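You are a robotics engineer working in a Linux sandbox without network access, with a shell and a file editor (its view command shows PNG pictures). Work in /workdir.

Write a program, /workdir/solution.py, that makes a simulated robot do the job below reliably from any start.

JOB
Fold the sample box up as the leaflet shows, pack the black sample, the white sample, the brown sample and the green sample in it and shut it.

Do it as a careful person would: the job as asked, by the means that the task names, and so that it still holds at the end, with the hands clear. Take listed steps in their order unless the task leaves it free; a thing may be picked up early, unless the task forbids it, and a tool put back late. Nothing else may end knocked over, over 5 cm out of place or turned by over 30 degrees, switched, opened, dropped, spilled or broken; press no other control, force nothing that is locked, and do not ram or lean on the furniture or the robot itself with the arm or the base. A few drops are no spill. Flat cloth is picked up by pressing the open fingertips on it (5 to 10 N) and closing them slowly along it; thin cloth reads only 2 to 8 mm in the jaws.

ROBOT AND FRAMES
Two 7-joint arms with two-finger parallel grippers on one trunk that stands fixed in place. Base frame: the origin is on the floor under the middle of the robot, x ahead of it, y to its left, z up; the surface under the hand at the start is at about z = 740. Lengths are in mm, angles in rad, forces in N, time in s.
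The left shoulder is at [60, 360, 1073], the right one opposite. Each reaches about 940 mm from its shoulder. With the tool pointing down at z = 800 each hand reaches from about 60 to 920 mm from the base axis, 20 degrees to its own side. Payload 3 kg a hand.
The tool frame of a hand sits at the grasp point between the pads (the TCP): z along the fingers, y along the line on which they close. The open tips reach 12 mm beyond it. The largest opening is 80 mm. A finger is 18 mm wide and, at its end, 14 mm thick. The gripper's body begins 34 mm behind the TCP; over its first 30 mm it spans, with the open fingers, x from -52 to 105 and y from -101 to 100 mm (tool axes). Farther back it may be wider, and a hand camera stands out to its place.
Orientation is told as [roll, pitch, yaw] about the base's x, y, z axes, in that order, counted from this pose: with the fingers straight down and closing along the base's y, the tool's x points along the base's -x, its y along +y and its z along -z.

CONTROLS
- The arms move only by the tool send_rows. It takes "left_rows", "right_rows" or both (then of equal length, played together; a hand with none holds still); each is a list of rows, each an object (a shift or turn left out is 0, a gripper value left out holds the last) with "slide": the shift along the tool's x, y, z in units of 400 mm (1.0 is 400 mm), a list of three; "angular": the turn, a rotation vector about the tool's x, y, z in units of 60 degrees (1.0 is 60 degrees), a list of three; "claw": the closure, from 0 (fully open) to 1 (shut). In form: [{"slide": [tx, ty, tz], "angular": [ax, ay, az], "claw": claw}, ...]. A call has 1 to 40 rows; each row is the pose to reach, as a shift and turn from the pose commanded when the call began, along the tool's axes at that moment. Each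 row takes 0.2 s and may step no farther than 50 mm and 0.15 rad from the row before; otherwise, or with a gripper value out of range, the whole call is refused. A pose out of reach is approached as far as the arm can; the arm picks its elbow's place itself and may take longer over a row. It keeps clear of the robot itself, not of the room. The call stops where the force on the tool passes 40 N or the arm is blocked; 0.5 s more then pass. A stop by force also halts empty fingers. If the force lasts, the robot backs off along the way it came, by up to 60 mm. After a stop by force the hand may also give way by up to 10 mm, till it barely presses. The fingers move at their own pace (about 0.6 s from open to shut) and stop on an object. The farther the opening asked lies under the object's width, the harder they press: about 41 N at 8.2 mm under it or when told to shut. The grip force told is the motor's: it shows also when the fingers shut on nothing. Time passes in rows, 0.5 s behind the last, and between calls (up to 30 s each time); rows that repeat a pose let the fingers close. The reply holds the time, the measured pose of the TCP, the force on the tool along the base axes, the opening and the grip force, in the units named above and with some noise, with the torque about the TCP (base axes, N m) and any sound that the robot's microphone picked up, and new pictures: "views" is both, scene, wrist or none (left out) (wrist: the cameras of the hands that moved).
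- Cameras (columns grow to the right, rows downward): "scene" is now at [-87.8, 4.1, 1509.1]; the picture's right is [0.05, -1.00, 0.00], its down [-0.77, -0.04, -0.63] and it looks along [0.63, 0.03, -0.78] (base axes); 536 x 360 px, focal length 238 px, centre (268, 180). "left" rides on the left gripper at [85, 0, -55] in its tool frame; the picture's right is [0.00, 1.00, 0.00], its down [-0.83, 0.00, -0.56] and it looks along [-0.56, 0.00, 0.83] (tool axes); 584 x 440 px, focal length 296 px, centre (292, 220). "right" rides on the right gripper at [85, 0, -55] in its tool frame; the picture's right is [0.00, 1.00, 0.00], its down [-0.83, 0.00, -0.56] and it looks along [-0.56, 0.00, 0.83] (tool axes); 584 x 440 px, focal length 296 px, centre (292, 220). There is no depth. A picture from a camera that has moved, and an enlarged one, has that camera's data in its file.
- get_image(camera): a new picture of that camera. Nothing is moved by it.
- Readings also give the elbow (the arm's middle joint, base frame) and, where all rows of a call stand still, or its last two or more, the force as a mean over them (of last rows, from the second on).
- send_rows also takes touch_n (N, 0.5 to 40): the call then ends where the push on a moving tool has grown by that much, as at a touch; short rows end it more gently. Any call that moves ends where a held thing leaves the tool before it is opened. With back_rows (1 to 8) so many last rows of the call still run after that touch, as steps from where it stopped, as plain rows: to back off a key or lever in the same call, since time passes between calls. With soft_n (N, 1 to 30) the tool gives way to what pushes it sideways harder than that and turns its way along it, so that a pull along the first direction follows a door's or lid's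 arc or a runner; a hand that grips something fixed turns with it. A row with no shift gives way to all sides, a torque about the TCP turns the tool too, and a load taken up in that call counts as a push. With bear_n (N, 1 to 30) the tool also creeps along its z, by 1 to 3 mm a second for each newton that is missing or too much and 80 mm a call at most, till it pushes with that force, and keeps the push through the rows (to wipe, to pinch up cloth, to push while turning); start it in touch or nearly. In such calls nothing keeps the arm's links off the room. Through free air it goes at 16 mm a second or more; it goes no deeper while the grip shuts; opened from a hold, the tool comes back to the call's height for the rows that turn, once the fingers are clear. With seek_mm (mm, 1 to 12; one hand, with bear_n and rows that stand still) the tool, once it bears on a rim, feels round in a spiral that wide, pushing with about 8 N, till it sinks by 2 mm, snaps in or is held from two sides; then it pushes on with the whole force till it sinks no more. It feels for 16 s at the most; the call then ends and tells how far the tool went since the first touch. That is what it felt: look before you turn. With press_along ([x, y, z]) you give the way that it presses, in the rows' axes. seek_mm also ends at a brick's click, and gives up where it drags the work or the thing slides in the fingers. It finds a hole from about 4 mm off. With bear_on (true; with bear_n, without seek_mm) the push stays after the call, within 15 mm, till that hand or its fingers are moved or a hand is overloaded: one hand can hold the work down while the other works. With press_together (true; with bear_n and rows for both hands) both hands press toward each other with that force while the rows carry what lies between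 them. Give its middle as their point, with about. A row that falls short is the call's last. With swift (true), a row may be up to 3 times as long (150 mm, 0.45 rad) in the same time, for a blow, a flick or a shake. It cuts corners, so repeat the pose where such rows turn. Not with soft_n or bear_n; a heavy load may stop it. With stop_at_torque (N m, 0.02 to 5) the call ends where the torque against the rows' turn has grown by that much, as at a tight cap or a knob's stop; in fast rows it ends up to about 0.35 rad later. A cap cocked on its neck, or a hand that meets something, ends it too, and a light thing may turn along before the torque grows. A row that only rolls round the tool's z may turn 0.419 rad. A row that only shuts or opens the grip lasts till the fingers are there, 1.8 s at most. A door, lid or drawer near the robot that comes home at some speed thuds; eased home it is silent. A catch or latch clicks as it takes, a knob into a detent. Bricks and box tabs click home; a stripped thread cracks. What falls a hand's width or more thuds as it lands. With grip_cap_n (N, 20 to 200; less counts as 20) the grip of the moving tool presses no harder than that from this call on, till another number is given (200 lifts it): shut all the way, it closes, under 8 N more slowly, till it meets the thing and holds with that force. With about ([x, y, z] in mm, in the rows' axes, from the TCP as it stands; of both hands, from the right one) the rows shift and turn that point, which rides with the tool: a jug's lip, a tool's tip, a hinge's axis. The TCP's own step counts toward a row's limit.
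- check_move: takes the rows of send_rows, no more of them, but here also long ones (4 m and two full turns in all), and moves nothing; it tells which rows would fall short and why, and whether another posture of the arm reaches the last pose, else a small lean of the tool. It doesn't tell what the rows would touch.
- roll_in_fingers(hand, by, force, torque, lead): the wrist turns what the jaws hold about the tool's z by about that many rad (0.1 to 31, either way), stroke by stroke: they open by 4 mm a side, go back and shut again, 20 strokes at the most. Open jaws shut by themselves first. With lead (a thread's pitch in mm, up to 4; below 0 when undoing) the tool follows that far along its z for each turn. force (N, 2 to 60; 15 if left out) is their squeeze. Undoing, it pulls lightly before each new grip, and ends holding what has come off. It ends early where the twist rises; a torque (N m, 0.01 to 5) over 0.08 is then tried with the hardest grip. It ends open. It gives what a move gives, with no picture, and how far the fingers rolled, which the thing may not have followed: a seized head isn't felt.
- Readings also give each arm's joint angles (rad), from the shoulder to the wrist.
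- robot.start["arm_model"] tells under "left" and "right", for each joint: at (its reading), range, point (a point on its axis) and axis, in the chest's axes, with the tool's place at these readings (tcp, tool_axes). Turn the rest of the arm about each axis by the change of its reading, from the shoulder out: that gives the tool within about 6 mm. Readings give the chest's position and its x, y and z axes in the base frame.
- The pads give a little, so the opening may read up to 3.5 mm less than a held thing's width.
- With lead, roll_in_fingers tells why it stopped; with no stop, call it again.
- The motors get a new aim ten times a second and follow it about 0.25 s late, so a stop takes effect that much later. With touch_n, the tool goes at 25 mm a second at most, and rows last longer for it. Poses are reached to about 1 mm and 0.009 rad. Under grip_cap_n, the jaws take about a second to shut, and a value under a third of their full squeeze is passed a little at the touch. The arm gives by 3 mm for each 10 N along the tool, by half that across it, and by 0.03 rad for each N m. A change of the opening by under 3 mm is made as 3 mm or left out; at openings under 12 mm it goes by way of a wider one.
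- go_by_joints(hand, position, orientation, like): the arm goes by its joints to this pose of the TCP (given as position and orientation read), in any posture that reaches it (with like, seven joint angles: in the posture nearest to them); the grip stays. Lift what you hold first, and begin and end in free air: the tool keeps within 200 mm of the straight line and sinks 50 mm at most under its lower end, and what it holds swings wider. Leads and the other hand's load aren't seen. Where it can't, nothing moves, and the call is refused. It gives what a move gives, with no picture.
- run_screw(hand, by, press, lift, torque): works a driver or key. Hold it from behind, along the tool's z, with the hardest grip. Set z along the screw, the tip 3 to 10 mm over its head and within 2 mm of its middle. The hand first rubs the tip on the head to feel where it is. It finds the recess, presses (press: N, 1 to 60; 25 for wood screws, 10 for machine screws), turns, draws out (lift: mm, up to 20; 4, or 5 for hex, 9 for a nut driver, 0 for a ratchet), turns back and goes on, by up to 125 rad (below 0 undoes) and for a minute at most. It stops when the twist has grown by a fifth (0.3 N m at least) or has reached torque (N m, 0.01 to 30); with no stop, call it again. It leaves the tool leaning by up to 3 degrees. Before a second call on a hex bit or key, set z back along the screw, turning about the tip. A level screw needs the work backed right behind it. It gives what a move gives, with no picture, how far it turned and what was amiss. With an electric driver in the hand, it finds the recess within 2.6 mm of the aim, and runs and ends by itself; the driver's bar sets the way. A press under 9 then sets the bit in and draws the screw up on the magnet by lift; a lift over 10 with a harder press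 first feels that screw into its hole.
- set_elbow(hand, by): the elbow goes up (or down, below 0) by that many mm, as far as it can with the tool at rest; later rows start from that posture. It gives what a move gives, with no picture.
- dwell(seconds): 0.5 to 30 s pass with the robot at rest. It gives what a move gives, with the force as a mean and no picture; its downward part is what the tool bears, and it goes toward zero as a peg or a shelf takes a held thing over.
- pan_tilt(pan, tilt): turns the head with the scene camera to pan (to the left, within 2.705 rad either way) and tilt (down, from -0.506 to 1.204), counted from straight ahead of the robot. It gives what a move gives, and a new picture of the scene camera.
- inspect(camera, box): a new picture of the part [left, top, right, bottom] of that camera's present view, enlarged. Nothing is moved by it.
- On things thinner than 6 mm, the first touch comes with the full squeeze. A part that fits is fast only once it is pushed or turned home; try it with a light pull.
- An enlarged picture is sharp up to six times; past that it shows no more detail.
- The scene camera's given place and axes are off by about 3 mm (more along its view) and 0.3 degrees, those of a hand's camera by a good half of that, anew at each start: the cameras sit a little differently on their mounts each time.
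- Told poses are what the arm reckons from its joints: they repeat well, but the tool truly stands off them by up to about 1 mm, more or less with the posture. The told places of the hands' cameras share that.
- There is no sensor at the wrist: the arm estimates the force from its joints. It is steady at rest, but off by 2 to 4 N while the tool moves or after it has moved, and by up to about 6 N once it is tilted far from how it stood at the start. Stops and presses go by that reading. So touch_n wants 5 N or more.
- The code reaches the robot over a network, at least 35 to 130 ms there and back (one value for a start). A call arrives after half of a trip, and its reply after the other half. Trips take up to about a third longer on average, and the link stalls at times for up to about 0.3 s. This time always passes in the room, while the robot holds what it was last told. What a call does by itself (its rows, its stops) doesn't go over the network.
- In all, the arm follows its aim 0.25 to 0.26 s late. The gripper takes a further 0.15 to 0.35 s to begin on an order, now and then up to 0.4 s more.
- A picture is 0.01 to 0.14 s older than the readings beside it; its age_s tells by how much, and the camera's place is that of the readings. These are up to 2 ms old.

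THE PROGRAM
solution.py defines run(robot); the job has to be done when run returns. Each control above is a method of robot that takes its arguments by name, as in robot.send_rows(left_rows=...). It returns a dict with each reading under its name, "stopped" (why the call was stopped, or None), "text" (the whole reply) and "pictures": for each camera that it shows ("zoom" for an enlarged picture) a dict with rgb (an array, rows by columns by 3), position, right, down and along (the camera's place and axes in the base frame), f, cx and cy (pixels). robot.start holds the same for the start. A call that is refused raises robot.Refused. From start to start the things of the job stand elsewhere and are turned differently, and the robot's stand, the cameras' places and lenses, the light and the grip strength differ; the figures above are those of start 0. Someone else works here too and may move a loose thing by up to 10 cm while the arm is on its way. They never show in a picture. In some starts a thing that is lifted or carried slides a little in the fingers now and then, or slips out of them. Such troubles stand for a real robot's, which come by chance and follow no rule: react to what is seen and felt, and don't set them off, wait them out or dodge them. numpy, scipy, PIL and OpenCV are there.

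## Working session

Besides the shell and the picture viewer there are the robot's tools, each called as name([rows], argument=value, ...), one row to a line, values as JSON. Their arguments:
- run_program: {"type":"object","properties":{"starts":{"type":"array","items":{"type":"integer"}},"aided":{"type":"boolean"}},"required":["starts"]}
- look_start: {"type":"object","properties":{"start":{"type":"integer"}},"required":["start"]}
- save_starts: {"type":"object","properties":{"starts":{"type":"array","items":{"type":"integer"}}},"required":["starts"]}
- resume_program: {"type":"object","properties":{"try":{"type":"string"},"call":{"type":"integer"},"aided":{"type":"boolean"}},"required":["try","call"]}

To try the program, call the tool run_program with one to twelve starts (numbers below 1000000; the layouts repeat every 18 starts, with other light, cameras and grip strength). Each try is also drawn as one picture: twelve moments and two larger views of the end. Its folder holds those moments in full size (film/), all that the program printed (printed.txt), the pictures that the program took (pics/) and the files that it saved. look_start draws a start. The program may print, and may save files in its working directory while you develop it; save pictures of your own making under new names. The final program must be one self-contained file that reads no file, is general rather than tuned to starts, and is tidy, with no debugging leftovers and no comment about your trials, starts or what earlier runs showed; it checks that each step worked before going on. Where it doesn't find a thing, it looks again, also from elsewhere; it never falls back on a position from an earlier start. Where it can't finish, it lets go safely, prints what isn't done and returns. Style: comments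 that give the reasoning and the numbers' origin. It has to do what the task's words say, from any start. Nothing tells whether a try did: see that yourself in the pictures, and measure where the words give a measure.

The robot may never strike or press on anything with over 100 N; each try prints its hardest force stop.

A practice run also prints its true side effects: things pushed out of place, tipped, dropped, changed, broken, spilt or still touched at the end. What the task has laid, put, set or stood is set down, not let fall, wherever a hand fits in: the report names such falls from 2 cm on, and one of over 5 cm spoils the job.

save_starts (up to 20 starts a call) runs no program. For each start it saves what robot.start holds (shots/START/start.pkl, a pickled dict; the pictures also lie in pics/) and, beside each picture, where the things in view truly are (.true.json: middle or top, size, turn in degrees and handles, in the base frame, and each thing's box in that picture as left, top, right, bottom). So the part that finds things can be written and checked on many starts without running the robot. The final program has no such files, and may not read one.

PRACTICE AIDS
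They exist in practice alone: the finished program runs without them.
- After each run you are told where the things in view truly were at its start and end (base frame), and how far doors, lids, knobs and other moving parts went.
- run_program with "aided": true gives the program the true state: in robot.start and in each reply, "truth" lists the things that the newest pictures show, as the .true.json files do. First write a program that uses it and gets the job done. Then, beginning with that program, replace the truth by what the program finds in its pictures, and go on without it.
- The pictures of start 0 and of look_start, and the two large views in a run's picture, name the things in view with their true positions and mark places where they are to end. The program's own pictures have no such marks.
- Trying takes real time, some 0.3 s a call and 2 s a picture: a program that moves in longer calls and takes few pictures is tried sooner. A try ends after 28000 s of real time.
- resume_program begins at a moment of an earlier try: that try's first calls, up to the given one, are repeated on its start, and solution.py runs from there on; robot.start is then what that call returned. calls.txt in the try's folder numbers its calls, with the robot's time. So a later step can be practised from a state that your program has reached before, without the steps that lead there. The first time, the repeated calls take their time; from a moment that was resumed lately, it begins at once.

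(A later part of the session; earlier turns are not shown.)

run_program(starts=[36,37,48,51,52,53,45,46,49,42], aided=true)

```text
start 36: the program ran to its end; ended at 889 s after 504 calls; force stops 0; side effects: none; picture: runs/080_start36/film.png
truly, at the start (base frame, mm): sample box middle [507.0, 115.0, 741.0], turned 32.0 degrees; sample middle [674.0, -132.0, 762.0], turned 96.0 degrees; sample box inside top [506.0, 116.0, 743.0], turned 32.0 degrees; sample middle [596.0, -136.0, 762.0], turned 89.0 degrees; sample middle [518.0, -140.0, 762.0], turned 91.0 degrees; sample middle [440.0, -144.0, 762.0], turned 98.0 degrees; sample box right back ear middle [557.0, 267.0, 741.0], turned to 0.0 degrees (shut 90.0, open 0.0); sample box right side middle [611.0, 180.0, 741.0], turned to 0.0 degrees (shut 90.0, open 0.0); sample board middle [557.0, -138.0, 746.0], turned 93.0 degrees; sample box right lid wing middle [495.0, 348.0, 741.0], turned to 0.0 degrees (shut 90.0, open 0.0); box leaflet middle [832.0, 432.0, 873.0], turned -99.0 degrees; sample box back wall middle [452.0, 202.0, 741.0], turned to -0.0 degrees (shut 90.0, open 0.0); sample box right front ear middle [667.0, 90.0, 741.0], turned to -0.0 degrees (shut 90.0, open 0.0); sample box lid middle [400.0, 286.0, 741.0], turned to -0.0 degrees (shut 90.0, open 0.0); sample box left front ear middle [458.0, -40.0, 741.0], turned to 0.0 degrees (shut 90.0, open 0.0); sample box front wall middle [561.0, 27.0, 741.0], turned to -0.0 degrees (shut 90.0, open 0.0)
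truly, at the end (base frame, mm): sample box middle [444.0, 46.0, 741.0], turned -90.0 degrees; sample middle [426.0, 87.0, 753.0], turned 90.0 degrees; sample box inside top [446.0, 46.0, 743.0], turned -90.0 degrees; sample middle [426.0, 5.0, 753.0], turned 90.0 degrees; sample middle [494.0, 88.0, 753.0], turned 90.0 degrees; sample middle [494.0, 7.0, 753.0], turned 90.0 degrees; sample box left side middle [444.0, 147.0, 763.0], turned to 90.0 degrees (shut 90.0, open 0.0); sample box left lid wing middle [447.0, 144.0, 765.0], turned to 87.5 degrees (shut 90.0, open 0.0)
truly, parts that move: sample box right back ear turns from 90 (shut) to 0 (open) degrees: 0 at the start, -13.6 to 146.4 on the way, 90 at the end; sample box right side turns from 90 (shut) to 0 (open) degrees: 0 at the start, 0 to 140.8 on the way, 88.6 at the end; sample box right lid wing turns from 90 (shut) to 0 (open) degrees: 0 at the start, 0 to 100.4 on the way, 86.5 at the end; sample box back wall turns from 90 (shut) to 0 (open) degrees: -0 at the start, -0.9 to 90.6 on the way, 90.6 at the end; sample box right front ear turns from 90 (shut) to 0 (open) degrees: -0 at the start, -13.6 to 148.3 on the way, 89.5 at the end; sample box lid turns from 90 (shut) to 0 (open) degrees: -0 at the start, -0 to 91.9 on the way, 91.9 at the end; sample box left front ear turns from 90 (shut) to 0 (open) degrees: 0 at the start, -14.7 to 147.1 on the way, 89.6 at the end; sample box front wall turns from 90 (shut) to 0 (open) degrees: -0 at the start, -0 to 90.7 on the way, 89.4 at the end
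Trouble with the front wall: a hand cannot reach its place

start 37: the program ran to its end; ended at 790 s after 451 calls; force stops 0; side effects: none; picture: runs/080_start37/film.png
truly, at the start (base frame, mm): sample box middle [475.0, 21.0, 741.0], turned -78.0 degrees; sample middle [615.0, -318.0, 762.0], turned 73.0 degrees; sample box inside top [477.0, 21.0, 743.0], turned -78.0 degrees; sample middle [541.0, -292.0, 762.0], turned 66.0 degrees; sample middle [468.0, -265.0, 762.0], turned 68.0 degrees; sample middle [395.0, -239.0, 762.0], turned 75.0 degrees; sample box back wall middle [576.0, 43.0, 741.0], turned to -0.0 degrees (shut 90.0, open 0.0); sample board middle [505.0, -279.0, 746.0], turned 70.0 degrees; sample box left back ear middle [550.0, 163.0, 741.0], turned to 0.0 degrees (shut 90.0, open 0.0); sample box left side middle [449.0, 142.0, 741.0], turned to 0.0 degrees (shut 90.0, open 0.0); sample box right back ear middle [601.0, -78.0, 741.0], turned to 0.0 degrees (shut 90.0, open 0.0); sample box right side middle [501.0, -99.0, 741.0], turned to 0.0 degrees (shut 90.0, open 0.0); sample box lid middle [672.0, 63.0, 741.0], turned to 0.0 degrees (shut 90.0, open 0.0); sample box front wall middle [374.0, 0.0, 741.0], turned to -0.0 degrees (shut 90.0, open 0.0); sample box wall top middle [350.0, -6.0, 741.0], turned to -0.0 degrees (shut 90.0, open 0.0); sample box left lid wing middle [651.0, 174.0, 741.0], turned to 0.0 degrees (shut 90.0, open 0.0)
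truly, at the end (base frame, mm): sample box middle [467.0, -23.0, 741.0], turned -103.0 degrees; sample middle [455.0, 20.0, 753.0], turned 77.0 degrees; sample box inside top [468.0, -23.0, 743.0], turned -103.0 degrees; sample middle [437.0, -57.0, 753.0], turned 77.0 degrees; sample middle [522.0, 8.0, 753.0], turned 77.0 degrees; sample middle [503.0, -73.0, 753.0], turned 77.0 degrees; sample board middle [505.0, -279.0, 746.0], turned 70.0 degrees; box leaflet middle [765.0, 418.0, 873.0], turned -90.0 degrees
truly, parts that move: sample box back wall turns from 90 (shut) to 0 (open) degrees: -0 at the start, -1 to 90.6 on the way, 90.6 at the end; sample box left back ear turns from 90 (shut) to 0 (open) degrees: 0 at the start, -21.4 to 148.7 on the way, 90 at the end; sample box left side turns from 90 (shut) to 0 (open) degrees: 0 at the start, 0 to 143.6 on the way, 89.3 at the end; sample box right back ear turns from 90 (shut) to 0 (open) degrees: 0 at the start, -20.9 to 152.1 on the way, 89.9 at the end; sample box right side turns from 90 (shut) to 0 (open) degrees: 0 at the start, 0 to 143.4 on the way, 88.5 at the end; sample box lid turns from 90 (shut) to 0 (open) degrees: 0 at the start, 0 to 91.6 on the way, 91.6 at the end; sample box front wall turns from 90 (shut) to 0 (open) degrees: -0 at the start, -0 to 91.1 on the way, 89.5 at the end; sample box wall top turns from 90 (shut) to 0 (open) degrees: -0 at the start, -0 to 98.2 on the way, 78.2 at the end

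start 48: the program ran to its end; ended at 820 s after 472 calls; force stops 0; side effects: none; picture: runs/080_start48/film.png
truly, at the start (base frame, mm): sample box middle [401.0, -12.0, 741.0], turned -84.0 degrees; sample middle [394.0, -269.0, 762.0], turned -78.0 degrees; sample box inside top [403.0, -11.0, 743.0], turned -84.0 degrees; sample middle [471.0, -257.0, 762.0], turned -85.0 degrees; sample middle [548.0, -245.0, 762.0], turned -83.0 degrees; sample middle [625.0, -233.0, 762.0], turned -76.0 degrees; sample box back wall middle [504.0, -1.0, 741.0], turned to -0.0 degrees (shut 90.0, open 0.0); sample box left back ear middle [491.0, 121.0, 741.0], turned to 0.0 degrees (shut 90.0, open 0.0); sample box left side middle [389.0, 111.0, 741.0], turned to 0.0 degrees (shut 90.0, open 0.0); sample box lid middle [601.0, 8.0, 741.0], turned to 0.0 degrees (shut 90.0, open 0.0); sample box left lid wing middle [593.0, 121.0, 741.0], turned to 0.0 degrees (shut 90.0, open 0.0); sample box right back ear middle [515.0, -124.0, 741.0], turned to 0.0 degrees (shut 90.0, open 0.0); sample box right side middle [413.0, -134.0, 741.0], turned to 0.0 degrees (shut 90.0, open 0.0); sample box right lid wing middle [615.0, -104.0, 741.0], turned to 0.0 degrees (shut 90.0, open 0.0); sample box front wall middle [298.0, -22.0, 741.0], turned to -0.0 degrees (shut 90.0, open 0.0); sample board middle [510.0, -251.0, 746.0], turned -81.0 degrees
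truly, at the end (base frame, mm): sample box middle [392.0, -67.0, 741.0], turned -65.0 degrees; sample middle [356.0, -37.0, 753.0], turned -65.0 degrees; sample box inside top [394.0, -66.0, 743.0], turned -65.0 degrees; sample middle [390.0, -112.0, 753.0], turned -65.0 degrees; sample middle [418.0, -9.0, 753.0], turned -65.0 degrees; sample middle [451.0, -82.0, 753.0], turned -65.0 degrees; sample board middle [510.0, -251.0, 746.0], turned -81.0 degrees; box leaflet middle [750.0, 383.0, 873.0], turned -95.0 degrees; drop cloth middle [779.0, -539.0, 765.0], its own corners [[858.0, -636.0, 747.0], [811.0, -542.0, 741.0], [860.0, -462.0, 780.0], [696.0, -536.0, 743.0]], 16% lying open; sample box right side middle [435.0, -159.0, 763.0], turned to 89.4 degrees (shut 90.0, open 0.0); sample box right lid wing middle [436.0, -155.0, 764.0], turned to 87.4 degrees (shut 90.0, open 0.0)
truly, parts that move: sample box back wall turns from 90 (shut) to 0 (open) degrees: -0 at the start, -1 to 90.6 on the way, 90.6 at the end; sample box left back ear turns from 90 (shut) to 0 (open) degrees: 0 at the start, -21.1 to 148.1 on the way, 90 at the end; sample box left side turns from 90 (shut) to 0 (open) degrees: 0 at the start, 0 to 143.5 on the way, 89.7 at the end; sample box lid turns from 90 (shut) to 0 (open) degrees: 0 at the start, 0 to 92.1 on the way, 92.1 at the end; sample box left lid wing turns from 90 (shut) to 0 (open) degrees: 0 at the start, 0 to 99 on the way, 87.5 at the end; sample box right back ear turns from 90 (shut) to 0 (open) degrees: 0 at the start, -22.8 to 150.9 on the way, 89.8 at the end; sample box right side turns from 90 (shut) to 0 (open) degrees: 0 at the start, 0 to 144.1 on the way, 89.4 at the end; sample box right lid wing turns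 from 90 (shut) to 0 (open) degrees: 0 at the start, 0 to 103.1 on the way, 87.4 at the end
Trouble with the right side: a hand cannot reach its place

start 51: the program ran to its end; ended at 753 s after 442 calls; force stops 0; side effects: none; picture: runs/080_start51/film.png
truly, at the start (base frame, mm): sample box middle [459.0, 91.0, 741.0], turned -112.0 degrees; sample middle [587.0, -217.0, 762.0], turned 87.0 degrees; sample box inside top [460.0, 90.0, 743.0], turned -112.0 degrees; sample middle [510.0, -209.0, 762.0], turned 80.0 degrees; sample middle [432.0, -200.0, 762.0], turned 82.0 degrees; sample middle [354.0, -192.0, 762.0], turned 89.0 degrees; sample box left back ear middle [599.0, 168.0, 741.0], turned to 0.0 degrees (shut 90.0, open 0.0); sample box left lid wing middle [690.0, 121.0, 741.0], turned to 0.0 degrees (shut 90.0, open 0.0); sample box back wall middle [555.0, 53.0, 741.0], turned to -0.0 degrees (shut 90.0, open 0.0); sample box lid middle [646.0, 17.0, 741.0], turned to 0.0 degrees (shut 90.0, open 0.0); sample box left side middle [504.0, 205.0, 741.0], turned to 0.0 degrees (shut 90.0, open 0.0); sample box lid flap middle [733.0, -17.0, 741.0], turned to 0.0 degrees (shut 90.0, open 0.0); sample box right back ear middle [509.0, -61.0, 741.0], turned to 0.0 degrees (shut 90.0, open 0.0); sample box right lid wing middle [607.0, -89.0, 741.0], turned to 0.0 degrees (shut 90.0, open 0.0); sample box left front ear middle [406.0, 244.0, 741.0], turned to -0.0 degrees (shut 90.0, open 0.0); sample board middle [471.0, -205.0, 746.0], turned 84.0 degrees
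truly, at the end (base frame, mm): sample box middle [451.0, 21.0, 741.0], turned -80.0 degrees; sample middle [424.0, 58.0, 753.0], turned 99.0 degrees; sample box inside top [453.0, 21.0, 743.0], turned -80.0 degrees; sample middle [438.0, -21.0, 753.0], turned 99.0 degrees; sample middle [491.0, 72.0, 753.0], turned 100.0 degrees; sample middle [506.0, -9.0, 753.0], turned 99.0 degrees; box leaflet middle [752.0, 468.0, 873.0], turned -74.0 degrees; sample board middle [471.0, -205.0, 746.0], turned 84.0 degrees
truly, parts that move: sample box left back ear turns from 90 (shut) to 0 (open) degrees: 0 at the start, -21.6 to 149.2 on the way, 90 at the end; sample box left lid wing turns from 90 (shut) to 0 (open) degrees: 0 at the start, 0 to 100 on the way, 87.4 at the end; sample box back wall turns from 90 (shut) to 0 (open) degrees: -0 at the start, -0.9 to 90.6 on the way, 90.6 at the end; sample box lid turns from 90 (shut) to 0 (open) degrees: 0 at the start, 0 to 92.2 on the way, 92.2 at the end; sample box left side turns from 90 (shut) to 0 (open) degrees: 0 at the start, 0 to 143.7 on the way, 89.4 at the end; sample box lid flap turns from 90 (shut) to 0 (open) degrees: 0 at the start, 0 to 170.4 on the way, 102.3 at the end; sample box right back ear turns from 90 (shut) to 0 (open) degrees: 0 at the start, -19.3 to 153.9 on the way, 90.2 at the end; sample box right lid wing turns from 90 (shut) to 0 (open) degrees: 0 at the start, 0 to 100.7 on the way, 86.6 at the end

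start 52: the program ran to its end; ended at 813 s after 466 calls; force stops 0; side effects: none; picture: runs/080_start52/film.png
truly, at the start (base frame, mm): sample box middle [426.0, 20.0, 741.0], turned -92.0 degrees; sample middle [435.0, -222.0, 762.0], turned -98.0 degrees; sample box inside top [428.0, 20.0, 743.0], turned -92.0 degrees; sample middle [512.0, -236.0, 762.0], turned -105.0 degrees; sample middle [589.0, -250.0, 762.0], turned -103.0 degrees; sample middle [665.0, -265.0, 762.0], turned -96.0 degrees; sample box back wall middle [529.0, 17.0, 741.0], turned to -0.0 degrees (shut 90.0, open 0.0); sample box left back ear middle [533.0, 140.0, 741.0], turned to 0.0 degrees (shut 90.0, open 0.0); sample box left side middle [430.0, 143.0, 741.0], turned to 0.0 degrees (shut 90.0, open 0.0); sample box lid middle [627.0, 14.0, 741.0], turned to 0.0 degrees (shut 90.0, open 0.0); sample box right back ear middle [525.0, -106.0, 741.0], turned to 0.0 degrees (shut 90.0, open 0.0); sample box right side middle [422.0, -103.0, 741.0], turned to 0.0 degrees (shut 90.0, open 0.0); sample box front wall middle [323.0, 23.0, 741.0], turned to -0.0 degrees (shut 90.0, open 0.0); sample box left lid wing middle [634.0, 127.0, 741.0], turned to 0.0 degrees (shut 90.0, open 0.0); sample box wall top middle [298.0, 24.0, 741.0], turned to -0.0 degrees (shut 90.0, open 0.0); sample box left front ear middle [325.0, 146.0, 741.0], turned to -0.0 degrees (shut 90.0, open 0.0)
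truly, at the end (base frame, mm): sample box middle [390.0, 25.0, 741.0], turned -95.0 degrees; sample middle [374.0, 69.0, 753.0], turned -93.0 degrees; sample box inside top [392.0, 25.0, 743.0], turned -95.0 degrees; sample middle [367.0, -14.0, 753.0], turned -95.0 degrees; sample middle [442.0, 64.0, 753.0], turned -95.0 degrees; sample middle [434.0, -19.0, 753.0], turned -94.0 degrees; box leaflet middle [742.0, 409.0, 873.0], turned -82.0 degrees; sample board middle [550.0, -243.0, 746.0], turned -101.0 degrees; drop cloth middle [778.0, -540.0, 765.0], its own corners [[858.0, -637.0, 747.0], [811.0, -543.0, 741.0], [860.0, -462.0, 780.0], [696.0, -536.0, 743.0]], 16% lying open
truly, parts that move: sample box back wall turns from 90 (shut) to 0 (open) degrees: -0 at the start, -1 to 90.6 on the way, 90.6 at the end; sample box left back ear turns from 90 (shut) to 0 (open) degrees: 0 at the start, -14.4 to 145.4 on the way, 90 at the end; sample box left side turns from 90 (shut) to 0 (open) degrees: 0 at the start, 0 to 141.3 on the way, 89.8 at the end; sample box lid turns from 90 (shut) to 0 (open) degrees: 0 at the start, 0 to 91.7 on the way, 91.7 at the end; sample box right back ear turns from 90 (shut) to 0 (open) degrees: 0 at the start, -20.2 to 151.8 on the way, 89.8 at the end; sample box right side turns from 90 (shut) to 0 (open) degrees: 0 at the start, 0 to 143.2 on the way, 88.7 at the end; sample box front wall turns from 90 (shut) to 0 (open) degrees: -0 at the start, -0 to 91 on the way, 89.4 at the end; sample box left lid wing turns from 90 (shut) to 0 (open) degrees: 0 at the start, -0.1 to 100 on the way, 87.5 at the end
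Trouble with the right ears: a hand cannot reach its place

start 53: the program ran to its end; ended at 925 s after 545 calls; force stops 1, the hardest at 53 N; side effects: none; picture: runs/080_start53/film.png
truly, at the start (base frame, mm): sample box middle [443.0, 110.0, 741.0], turned -98.0 degrees; sample middle [751.0, -164.0, 762.0], turned 78.0 degrees; sample box inside top [445.0, 109.0, 743.0], turned -98.0 degrees; sample middle [676.0, -145.0, 762.0], turned 71.0 degrees; sample middle [600.0, -125.0, 762.0], turned 73.0 degrees; sample middle [525.0, -105.0, 762.0], turned 80.0 degrees; sample board middle [638.0, -135.0, 746.0], turned 75.0 degrees; sample box left lid wing middle [662.0, 192.0, 741.0], turned to 0.0 degrees (shut 90.0, open 0.0); sample box left back ear middle [563.0, 216.0, 741.0], turned to 0.0 degrees (shut 90.0, open 0.0); drop cloth middle [829.0, -439.0, 765.0], its own corners [[908.0, -536.0, 747.0], [861.0, -442.0, 741.0], [910.0, -362.0, 780.0], [746.0, -436.0, 743.0]], 16% lying open; sample box lid middle [642.0, 80.0, 741.0], turned to 0.0 degrees (shut 90.0, open 0.0); sample box back wall middle [545.0, 94.0, 741.0], turned to -0.0 degrees (shut 90.0, open 0.0); sample box left side middle [461.0, 231.0, 741.0], turned to 0.0 degrees (shut 90.0, open 0.0); sample box lid flap middle [735.0, 66.0, 741.0], turned to 0.0 degrees (shut 90.0, open 0.0); box leaflet middle [723.0, 500.0, 873.0], turned -87.0 degrees; sample box right lid wing middle [628.0, -33.0, 741.0], turned to 0.0 degrees (shut 90.0, open 0.0)
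truly, at the end (base frame, mm): sample box middle [434.0, 4.0, 741.0], turned -67.0 degrees; sample middle [399.0, 34.0, 753.0], turned 113.0 degrees; sample box inside top [436.0, 5.0, 743.0], turned -67.0 degrees; box leaflet middle [723.0, 500.0, 873.0], turned -87.0 degrees
truly, parts that move: sample box left lid wing turns from 90 (shut) to 0 (open) degrees: 0 at the start, 0 to 103.7 on the way, 87.5 at the end; sample box left back ear turns from 90 (shut) to 0 (open) degrees: 0 at the start, -22.1 to 144.7 on the way, 89.5 at the end; sample box lid turns from 90 (shut) to 0 (open) degrees: 0 at the start, 0 to 93.1 on the way, 93.1 at the end; sample box back wall turns from 90 (shut) to 0 (open) degrees: -0 at the start, -0.9 to 89.7 on the way, 89.7 at the end; sample box left side turns from 90 (shut) to 0 (open) degrees: 0 at the start, 0 to 143.9 on the way, 90.1 at the end; sample box lid flap turns from 90 (shut) to 0 (open) degrees: 0 at the start, 0 to 170.6 on the way, 102.4 at the end; sample box right lid wing turns from 90 (shut) to 0 (open) degrees: 0 at the start, 0 to 103.4 on the way, 86.6 at the end; sample box left front ear turns from 90 (shut) to 0 (open) degrees: 0 at the start, -22.1 to 140.3 on the way, 89.6 at the end
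Trouble with the front wall: the right hand met something on its way
Trouble with the front wall: stopped in row 4 (right hand): the force on the tool passed its limit at 53 N (the readings are from after the stop); the commanded pose is now the measured one
Trouble with the lid: stopped in row 2 (left hand): the arm was blocked (arm near the robot's body); the commanded pose is now the measured one

start 45: the program crashed; ended at 795 s after 449 calls; force stops 0; side effects: none; picture: runs/080_start45/film.png
truly, at the start (base frame, mm): sample box middle [543.0, 128.0, 741.0], turned -74.0 degrees; sample middle [562.0, -82.0, 762.0], turned -112.0 degrees; sample box inside top [545.0, 129.0, 743.0], turned -74.0 degrees; sample middle [633.0, -116.0, 762.0], turned -119.0 degrees; sample middle [703.0, -150.0, 762.0], turned -117.0 degrees; sample middle [774.0, -183.0, 762.0], turned -110.0 degrees; sample box left side middle [510.0, 247.0, 741.0], turned to 0.0 degrees (shut 90.0, open 0.0); sample box left front ear middle [409.0, 218.0, 741.0], turned to -0.0 degrees (shut 90.0, open 0.0); sample board middle [668.0, -133.0, 746.0], turned -115.0 degrees; sample box front wall middle [444.0, 100.0, 741.0], turned to -0.0 degrees (shut 90.0, open 0.0); sample box wall top middle [420.0, 94.0, 741.0], turned to -0.0 degrees (shut 90.0, open 0.0); sample box inner wall middle [397.0, 87.0, 741.0], turned to 0.0 degrees (shut 90.0, open 0.0); sample box left back ear middle [609.0, 275.0, 741.0], turned to 0.0 degrees (shut 90.0, open 0.0); sample box back wall middle [643.0, 157.0, 741.0], turned to -0.0 degrees (shut 90.0, open 0.0); sample box right side middle [577.0, 10.0, 741.0], turned to 0.0 degrees (shut 90.0, open 0.0); sample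 box right front ear middle [476.0, -19.0, 741.0], turned to -0.0 degrees (shut 90.0, open 0.0)
truly, at the end (base frame, mm): sample box middle [434.0, 57.0, 741.0], turned -73.0 degrees; sample middle [402.0, 90.0, 753.0], turned -73.0 degrees; sample box inside top [435.0, 57.0, 743.0], turned -73.0 degrees; sample middle [424.0, 12.0, 753.0], turned -73.0 degrees; sample middle [466.0, 111.0, 753.0], turned -74.0 degrees; sample middle [490.0, 31.0, 753.0], turned -74.0 degrees; sample box left lid wing middle [406.0, 150.0, 792.0], turned to 87.5 degrees (shut 90.0, open 0.0); sample box left side middle [404.0, 154.0, 763.0], turned to 90.0 degrees (shut 90.0, open 0.0); sample box lid middle [441.0, 59.0, 807.0], turned to 72.4 degrees (shut 90.0, open 0.0); sample box lid flap middle [369.0, 37.0, 812.0], turned to 100.3 degrees (shut 90.0, open 0.0); sample box left back ear middle [486.0, 153.0, 763.0], turned to 90.0 degrees (shut 90.0, open 0.0); sample box wall top middle [358.0, 34.0, 785.0], turned to 80.0 degrees (shut 90.0, open 0.0); sample box inner wall middle [362.0, 35.0, 765.0], turned to 98.9 degrees (shut 90.0, open 0.0); sample box front wall middle [355.0, 33.0, 763.0], turned to 89.4 degrees (shut 90.0, open 0.0); sample box back wall middle [511.0, 80.0, 763.0], turned to 90.6 degrees (shut 90.0, open 0.0); sample box right lid wing middle [462.0, -37.0, 792.0], turned to 86.6 degrees (shut 90.0, open 0.0)
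truly, parts that move: sample box left side turns from 90 (shut) to 0 (open) degrees: 0 at the start, 0 to 142.4 on the way, 90 at the end; sample box left front ear turns from 90 (shut) to 0 (open) degrees: -0 at the start, -18.2 to 144.6 on the way, 89.6 at the end; sample box front wall turns from 90 (shut) to 0 (open) degrees: -0 at the start, -0 to 90.6 on the way, 89.4 at the end; sample box wall top turns from 90 (shut) to 0 (open) degrees: -0 at the start, -0 to 98.3 on the way, 80 at the end; sample box inner wall turns from 90 (shut) to 0 (open) degrees: 0 at the start, 0 to 110.5 on the way, 98.9 at the end; sample box left back ear turns from 90 (shut) to 0 (open) degrees: 0 at the start, -18.2 to 149 on the way, 90 at the end; sample box back wall turns from 90 (shut) to 0 (open) degrees: -0 at the start, -0.9 to 90.6 on the way, 90.6 at the end; sample box right side turns from 90 (shut) to 0 (open) degrees: 0 at the start, 0 to 142.2 on the way, 88.6 at the end
aceback (most recent call last):
  File "solution.py", line 1357, in do
    self.park()
    ~~~~~~~~~^^
  File "solution.py", line 1223, in park
    self.withdraw(SIDES)
    ~~~~~~~~~~~~~^^^^^^^
  File "solution.py", line 1232, in withdraw
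    self.arms.move({side: way[-2::-1] + [self.PARK[side]] for side, way in ways.items()})
    ~~~~~~~~~~~~~~^^^^^^^^^^^^^^^^^^^^^^^^^^^^^^^^^^^^^^^^^^^^^^^^^^^^^^^^^^^^^^^^^^^^^^^
  File "solution.py", line 239, in move
    raise OutOfReach("a hand cannot reach its place")
<run_path>.OutOfReach: a hand cannot reach its place

The above exception was the direct cause of the following exception:

Traceback (most recent call last):
  File "solution.py", line 2065, in run
    CUSTOM(job,P)
    ~~~~~~^^^^^^^
  File "solution.py", line 2072, in CUSTOM
    def CUSTOM(job,P): job.do()
                       ~~~~~~^^
  File "solution.py", line 1369, in do
    raise Trouble(f"the {name} failed five times") from trouble
<run_path>.Trouble: the lid failed five times

During handling of the above exception, another exception occurred:

Traceback (most recent call last):
  File "solution.py", line 1217, in park
    self.withdraw(SIDES)
    ~~~~~~~~~~~~~^^^^^^^
  File "solution.py", line 1232, in withdraw
    self.arms.move({side: way[-2::-1] + [self.PARK[side]] for side, way in ways.items()})
    ~~~~~~~~~~~~~~^^^^^^^^^^^^^^^^^^^^^^^^^^^^^^^^^^^^^^^^^^^^^^^^^^^^^^^^^^^^^^^^^^^^^^^
  File "solution.py", line 239, in move
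    raise OutOfReach("a hand cannot reach its place")
<run_path>.OutOfReach: a hand cannot reach its place

During handling of the above exception, another exception occurred:

Traceback (most recent call last):
  File "solution.py", line 2068, in run
    L('PRINT stopped',e); job.let_go(); job.park()
                                        ~~~~~~~~^^
  File "solution.py", line 1223, in park
    self.withdraw(SIDES)
    ~~~~~~~~~~~~~^^^^^^^
  File "solution.py", line 1232, in withdraw
    self.arms.move({side: way[-2::-1] + [self.PARK[side]] for side, way in ways.items()})
    ~~~~~~~~~~~~~~^^^^^^^^^^^^^^^^^^^^^^^^^^^^^^^^^^^^^^^^^^^^^^^^^^^^^^^^^^^^^^^^^^^^^^^
  File "solution.py", line 239, in move
    raise OutOfReach("a hand cannot reach its place")
<run_path>.OutOfReach: a hand cannot reach its place

start 46: the program ran to its end; ended at 816 s after 452 calls; force stops 0; side effects: none; picture: runs/080_start46/film.png
truly, at the start (base frame, mm): sample box middle [567.0, 161.0, 741.0], turned -87.0 degrees; sample middle [600.0, -70.0, 762.0], turned -96.0 degrees; sample box inside top [569.0, 161.0, 743.0], turned -87.0 degrees; sample middle [678.0, -82.0, 762.0], turned -103.0 degrees; sample middle [755.0, -94.0, 762.0], turned -101.0 degrees; sample middle [832.0, -106.0, 762.0], turned -94.0 degrees; sample box left side middle [561.0, 284.0, 741.0], turned to 0.0 degrees (shut 90.0, open 0.0); sample box left back ear middle [664.0, 288.0, 741.0], turned to 0.0 degrees (shut 90.0, open 0.0); sample box back wall middle [670.0, 166.0, 741.0], turned to -0.0 degrees (shut 90.0, open 0.0); sample box left lid wing middle [766.0, 284.0, 741.0], turned to 0.0 degrees (shut 90.0, open 0.0); sample box left front ear middle [456.0, 279.0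, 741.0], turned to -0.0 degrees (shut 90.0, open 0.0); sample box lid middle [768.0, 170.0, 741.0], turned to 0.0 degrees (shut 90.0, open 0.0); sample box front wall middle [464.0, 156.0, 741.0], turned to -0.0 degrees (shut 90.0, open 0.0); sample box wall top middle [439.0, 155.0, 741.0], turned to -0.0 degrees (shut 90.0, open 0.0); sample box right side middle [573.0, 38.0, 741.0], turned to 0.0 degrees (shut 90.0, open 0.0); sample box right back ear middle [676.0, 43.0, 741.0], turned to 0.0 degrees (shut 90.0, open 0.0)
truly, at the end (base frame, mm): sample box middle [451.0, 161.0, 741.0], turned -93.0 degrees; sample middle [433.0, 206.0, 753.0], turned -93.0 degrees; sample box inside top [453.0, 161.0, 743.0], turned -93.0 degrees; sample middle [429.0, 123.0, 753.0], turned -93.0 degrees; sample middle [501.0, 203.0, 753.0], turned -93.0 degrees; sample middle [497.0, 120.0, 753.0], turned -92.0 degrees; sample box left side middle [456.0, 263.0, 763.0], turned to 89.9 degrees (shut 90.0, open 0.0); sample box left lid wing middle [458.0, 259.0, 764.0], turned to 87.5 degrees (shut 90.0, open 0.0); sample box left back ear middle [533.0, 235.0, 763.0], turned to 90.0 degrees (shut 90.0, open 0.0); box leaflet middle [801.0, 545.0, 873.0], turned -78.0 degrees; sample box wall top middle [373.0, 165.0, 785.0], turned to 78.7 degrees (shut 90.0, open 0.0); sample box inner wall middle [376.0, 165.0, 765.0], turned to 100.2 degrees (shut 90.0, open 0.0); sample box lid middle [456.0, 161.0, 781.0], turned to 92.2 degrees (shut 90.0, open 0.0); sample box front wall middle [369.0, 165.0, 763.0], turned to 89.4 degrees (shut 90.0, open 0.0); sample box lid flap middle [384.0, 164.0, 760.0], turned to 101.3 degrees (shut 90.0, open 0.0)
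truly, parts that move: sample box left side turns from 90 (shut) to 0 (open) degrees: 0 at the start, 0 to 143.7 on the way, 89.9 at the end; sample box left back ear turns from 90 (shut) to 0 (open) degrees: 0 at the start, -21.7 to 147.5 on the way, 90 at the end; sample box back wall turns from 90 (shut) to 0 (open) degrees: -0 at the start, -1 to 90.6 on the way, 90.6 at the end; sample box left lid wing turns from 90 (shut) to 0 (open) degrees: 0 at the start, 0 to 99.6 on the way, 87.5 at the end; sample box left front ear turns from 90 (shut) to 0 (open) degrees: -0 at the start, -21.7 to 147.6 on the way, 89.6 at the end; sample box lid turns from 90 (shut) to 0 (open) degrees: 0 at the start, 0 to 92.2 on the way, 92.2 at the end; sample box front wall turns from 90 (shut) to 0 (open) degrees: -0 at the start, -0 to 90.8 on the way, 89.4 at the end; sample box wall top turns from 90 (shut) to 0 (open) degrees: -0 at the start, -0 to 98.5 on the way, 78.7 at the end

start 49: the program ran to its end; ended at 820 s after 460 calls; force stops 0; side effects: none; picture: runs/080_start49/film.png
truly, at the start (base frame, mm): sample box middle [498.0, 56.0, 741.0], turned -88.0 degrees; sample middle [594.0, -215.0, 762.0], turned 83.0 degrees; sample box inside top [500.0, 56.0, 743.0], turned -88.0 degrees; sample middle [517.0, -201.0, 762.0], turned 76.0 degrees; sample middle [441.0, -187.0, 762.0], turned 78.0 degrees; sample middle [364.0, -173.0, 762.0], turned 85.0 degrees; sample box left side middle [493.0, 179.0, 741.0], turned to 0.0 degrees (shut 90.0, open 0.0); sample box left back ear middle [595.0, 183.0, 741.0], turned to 0.0 degrees (shut 90.0, open 0.0); sample box left front ear middle [387.0, 174.0, 741.0], turned to -0.0 degrees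 (shut 90.0, open 0.0); sample board middle [479.0, -194.0, 746.0], turned 80.0 degrees; sample box back wall middle [601.0, 61.0, 741.0], turned to -0.0 degrees (shut 90.0, open 0.0); sample box front wall middle [395.0, 52.0, 741.0], turned to -0.0 degrees (shut 90.0, open 0.0); sample box wall top middle [370.0, 50.0, 741.0], turned to -0.0 degrees (shut 90.0, open 0.0); sample box left lid wing middle [697.0, 178.0, 741.0], turned to 0.0 degrees (shut 90.0, open 0.0); sample box inner wall middle [346.0, 49.0, 741.0], turned to 0.0 degrees (shut 90.0, open 0.0); sample box lid middle [699.0, 65.0, 741.0], turned to 0.0 degrees (shut 90.0, open 0.0)
truly, at the end (base frame, mm): sample box middle [408.0, 29.0, 741.0], turned -82.0 degrees; sample middle [383.0, 66.0, 753.0], turned 98.0 degrees; sample box inside top [410.0, 29.0, 743.0], turned -82.0 degrees; sample middle [394.0, -15.0, 753.0], turned 98.0 degrees; sample middle [449.0, 75.0, 753.0], turned 98.0 degrees; sample middle [461.0, -5.0, 753.0], turned 98.0 degrees; box leaflet middle [757.0, 466.0, 873.0], turned -100.0 degrees; sample board middle [479.0, -194.0, 746.0], turned 80.0 degrees
truly, parts that move: sample box left side turns from 90 (shut) to 0 (open) degrees: 0 at the start, 0 to 141.6 on the way, 89.6 at the end; sample box left back ear turns from 90 (shut) to 0 (open) degrees: 0 at the start, -15.1 to 150.3 on the way, 89.8 at the end; sample box left front ear turns from 90 (shut) to 0 (open) degrees: -0 at the start, -15.2 to 145.4 on the way, 89.5 at the end; sample box back wall turns from 90 (shut) to 0 (open) degrees: -0 at the start, -1 to 90.6 on the way, 90.4 at the end; sample box front wall turns from 90 (shut) to 0 (open) degrees: -0 at the start, -0 to 90.7 on the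 way, 89.4 at the end; sample box wall top turns from 90 (shut) to 0 (open) degrees: -0 at the start, -0 to 98.6 on the way, 80.4 at the end; sample box left lid wing turns from 90 (shut) to 0 (open) degrees: 0 at the start, 0 to 100.2 on the way, 87.4 at the end; sample box inner wall turns from 90 (shut) to 0 (open) degrees: 0 at the start, 0 to 110.5 on the way, 98.5 at the end
Trouble with the left ears: the left hand met something on its way

start 42: the program ran to its end; ended at 832 s after 458 calls; force stops 0; side effects: none; picture: runs/080_start42/film.png
truly, at the start (base frame, mm): sample box middle [568.0, 156.0, 741.0], turned -97.0 degrees; sample middle [471.0, -169.0, 762.0], turned -76.0 degrees; sample box inside top [570.0, 156.0, 743.0], turned -97.0 degrees; sample middle [548.0, -153.0, 762.0], turned -83.0 degrees; sample middle [624.0, -138.0, 762.0], turned -81.0 degrees; sample middle [701.0, -123.0, 762.0], turned -74.0 degrees; sample box left side middle [583.0, 279.0, 741.0], turned to 0.0 degrees (shut 90.0, open 0.0); sample box left back ear middle [684.0, 267.0, 741.0], turned to 0.0 degrees (shut 90.0, open 0.0); sample box left front ear middle [478.0, 291.0, 741.0], turned to -0.0 degrees (shut 90.0, open 0.0); sample box back wall middle [671.0, 144.0, 741.0], turned to -0.0 degrees (shut 90.0, open 0.0); sample box left lid wing middle [784.0, 245.0, 741.0], turned to 0.0 degrees (shut 90.0, open 0.0); sample box front wall middle [466.0, 168.0, 741.0], turned to -0.0 degrees (shut 90.0, open 0.0); sample box wall top middle [441.0, 171.0, 741.0], turned to -0.0 degrees (shut 90.0, open 0.0); sample board middle [586.0, -146.0, 746.0], turned -79.0 degrees; sample box lid middle [768.0, 133.0, 741.0], turned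 to 0.0 degrees (shut 90.0, open 0.0); sample box inner wall middle [417.0, 174.0, 741.0], turned to -0.0 degrees (shut 90.0, open 0.0)
truly, at the end (base frame, mm): sample box middle [506.0, 92.0, 741.0], turned -89.0 degrees; sample middle [486.0, 131.0, 753.0], turned -88.0 degrees; sample box inside top [508.0, 92.0, 743.0], turned -89.0 degrees; sample middle [488.0, 52.0, 753.0], turned -88.0 degrees; sample middle [554.0, 137.0, 753.0], turned -89.0 degrees; sample middle [556.0, 54.0, 753.0], turned -89.0 degrees; sample box left side middle [504.0, 194.0, 763.0], turned to 90.0 degrees (shut 90.0, open 0.0); sample box left lid wing middle [506.0, 190.0, 765.0], turned to 87.5 degrees (shut 90.0, open 0.0)
truly, parts that move: sample box left side turns from 90 (shut) to 0 (open) degrees: 0 at the start, 0 to 141.6 on the way, 90 at the end; sample box left back ear turns from 90 (shut) to 0 (open) degrees: 0 at the start, -15.5 to 148.7 on the way, 90 at the end; sample box left front ear turns from 90 (shut) to 0 (open) degrees: -0 at the start, -15.6 to 149.5 on the way, 89.6 at the end; sample box back wall turns from 90 (shut) to 0 (open) degrees: -0 at the start, -1 to 90.6 on the way, 90.6 at the end; sample box left lid wing turns from 90 (shut) to 0 (open) degrees: 0 at the start, 0 to 101.3 on the way, 87.5 at the end; sample box front wall turns from 90 (shut) to 0 (open) degrees: -0 at the start, -0 to 91.1 on the way, 89.4 at the end; sample box wall top turns from 90 (shut) to 0 (open) degrees: -0 at the start, -0 to 98.5 on the way, 80.1 at the end; sample box lid turns from 90 (shut) to 0 (open) degrees: 0 at the start, 0 to 92 on the way, 92 at the end
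```

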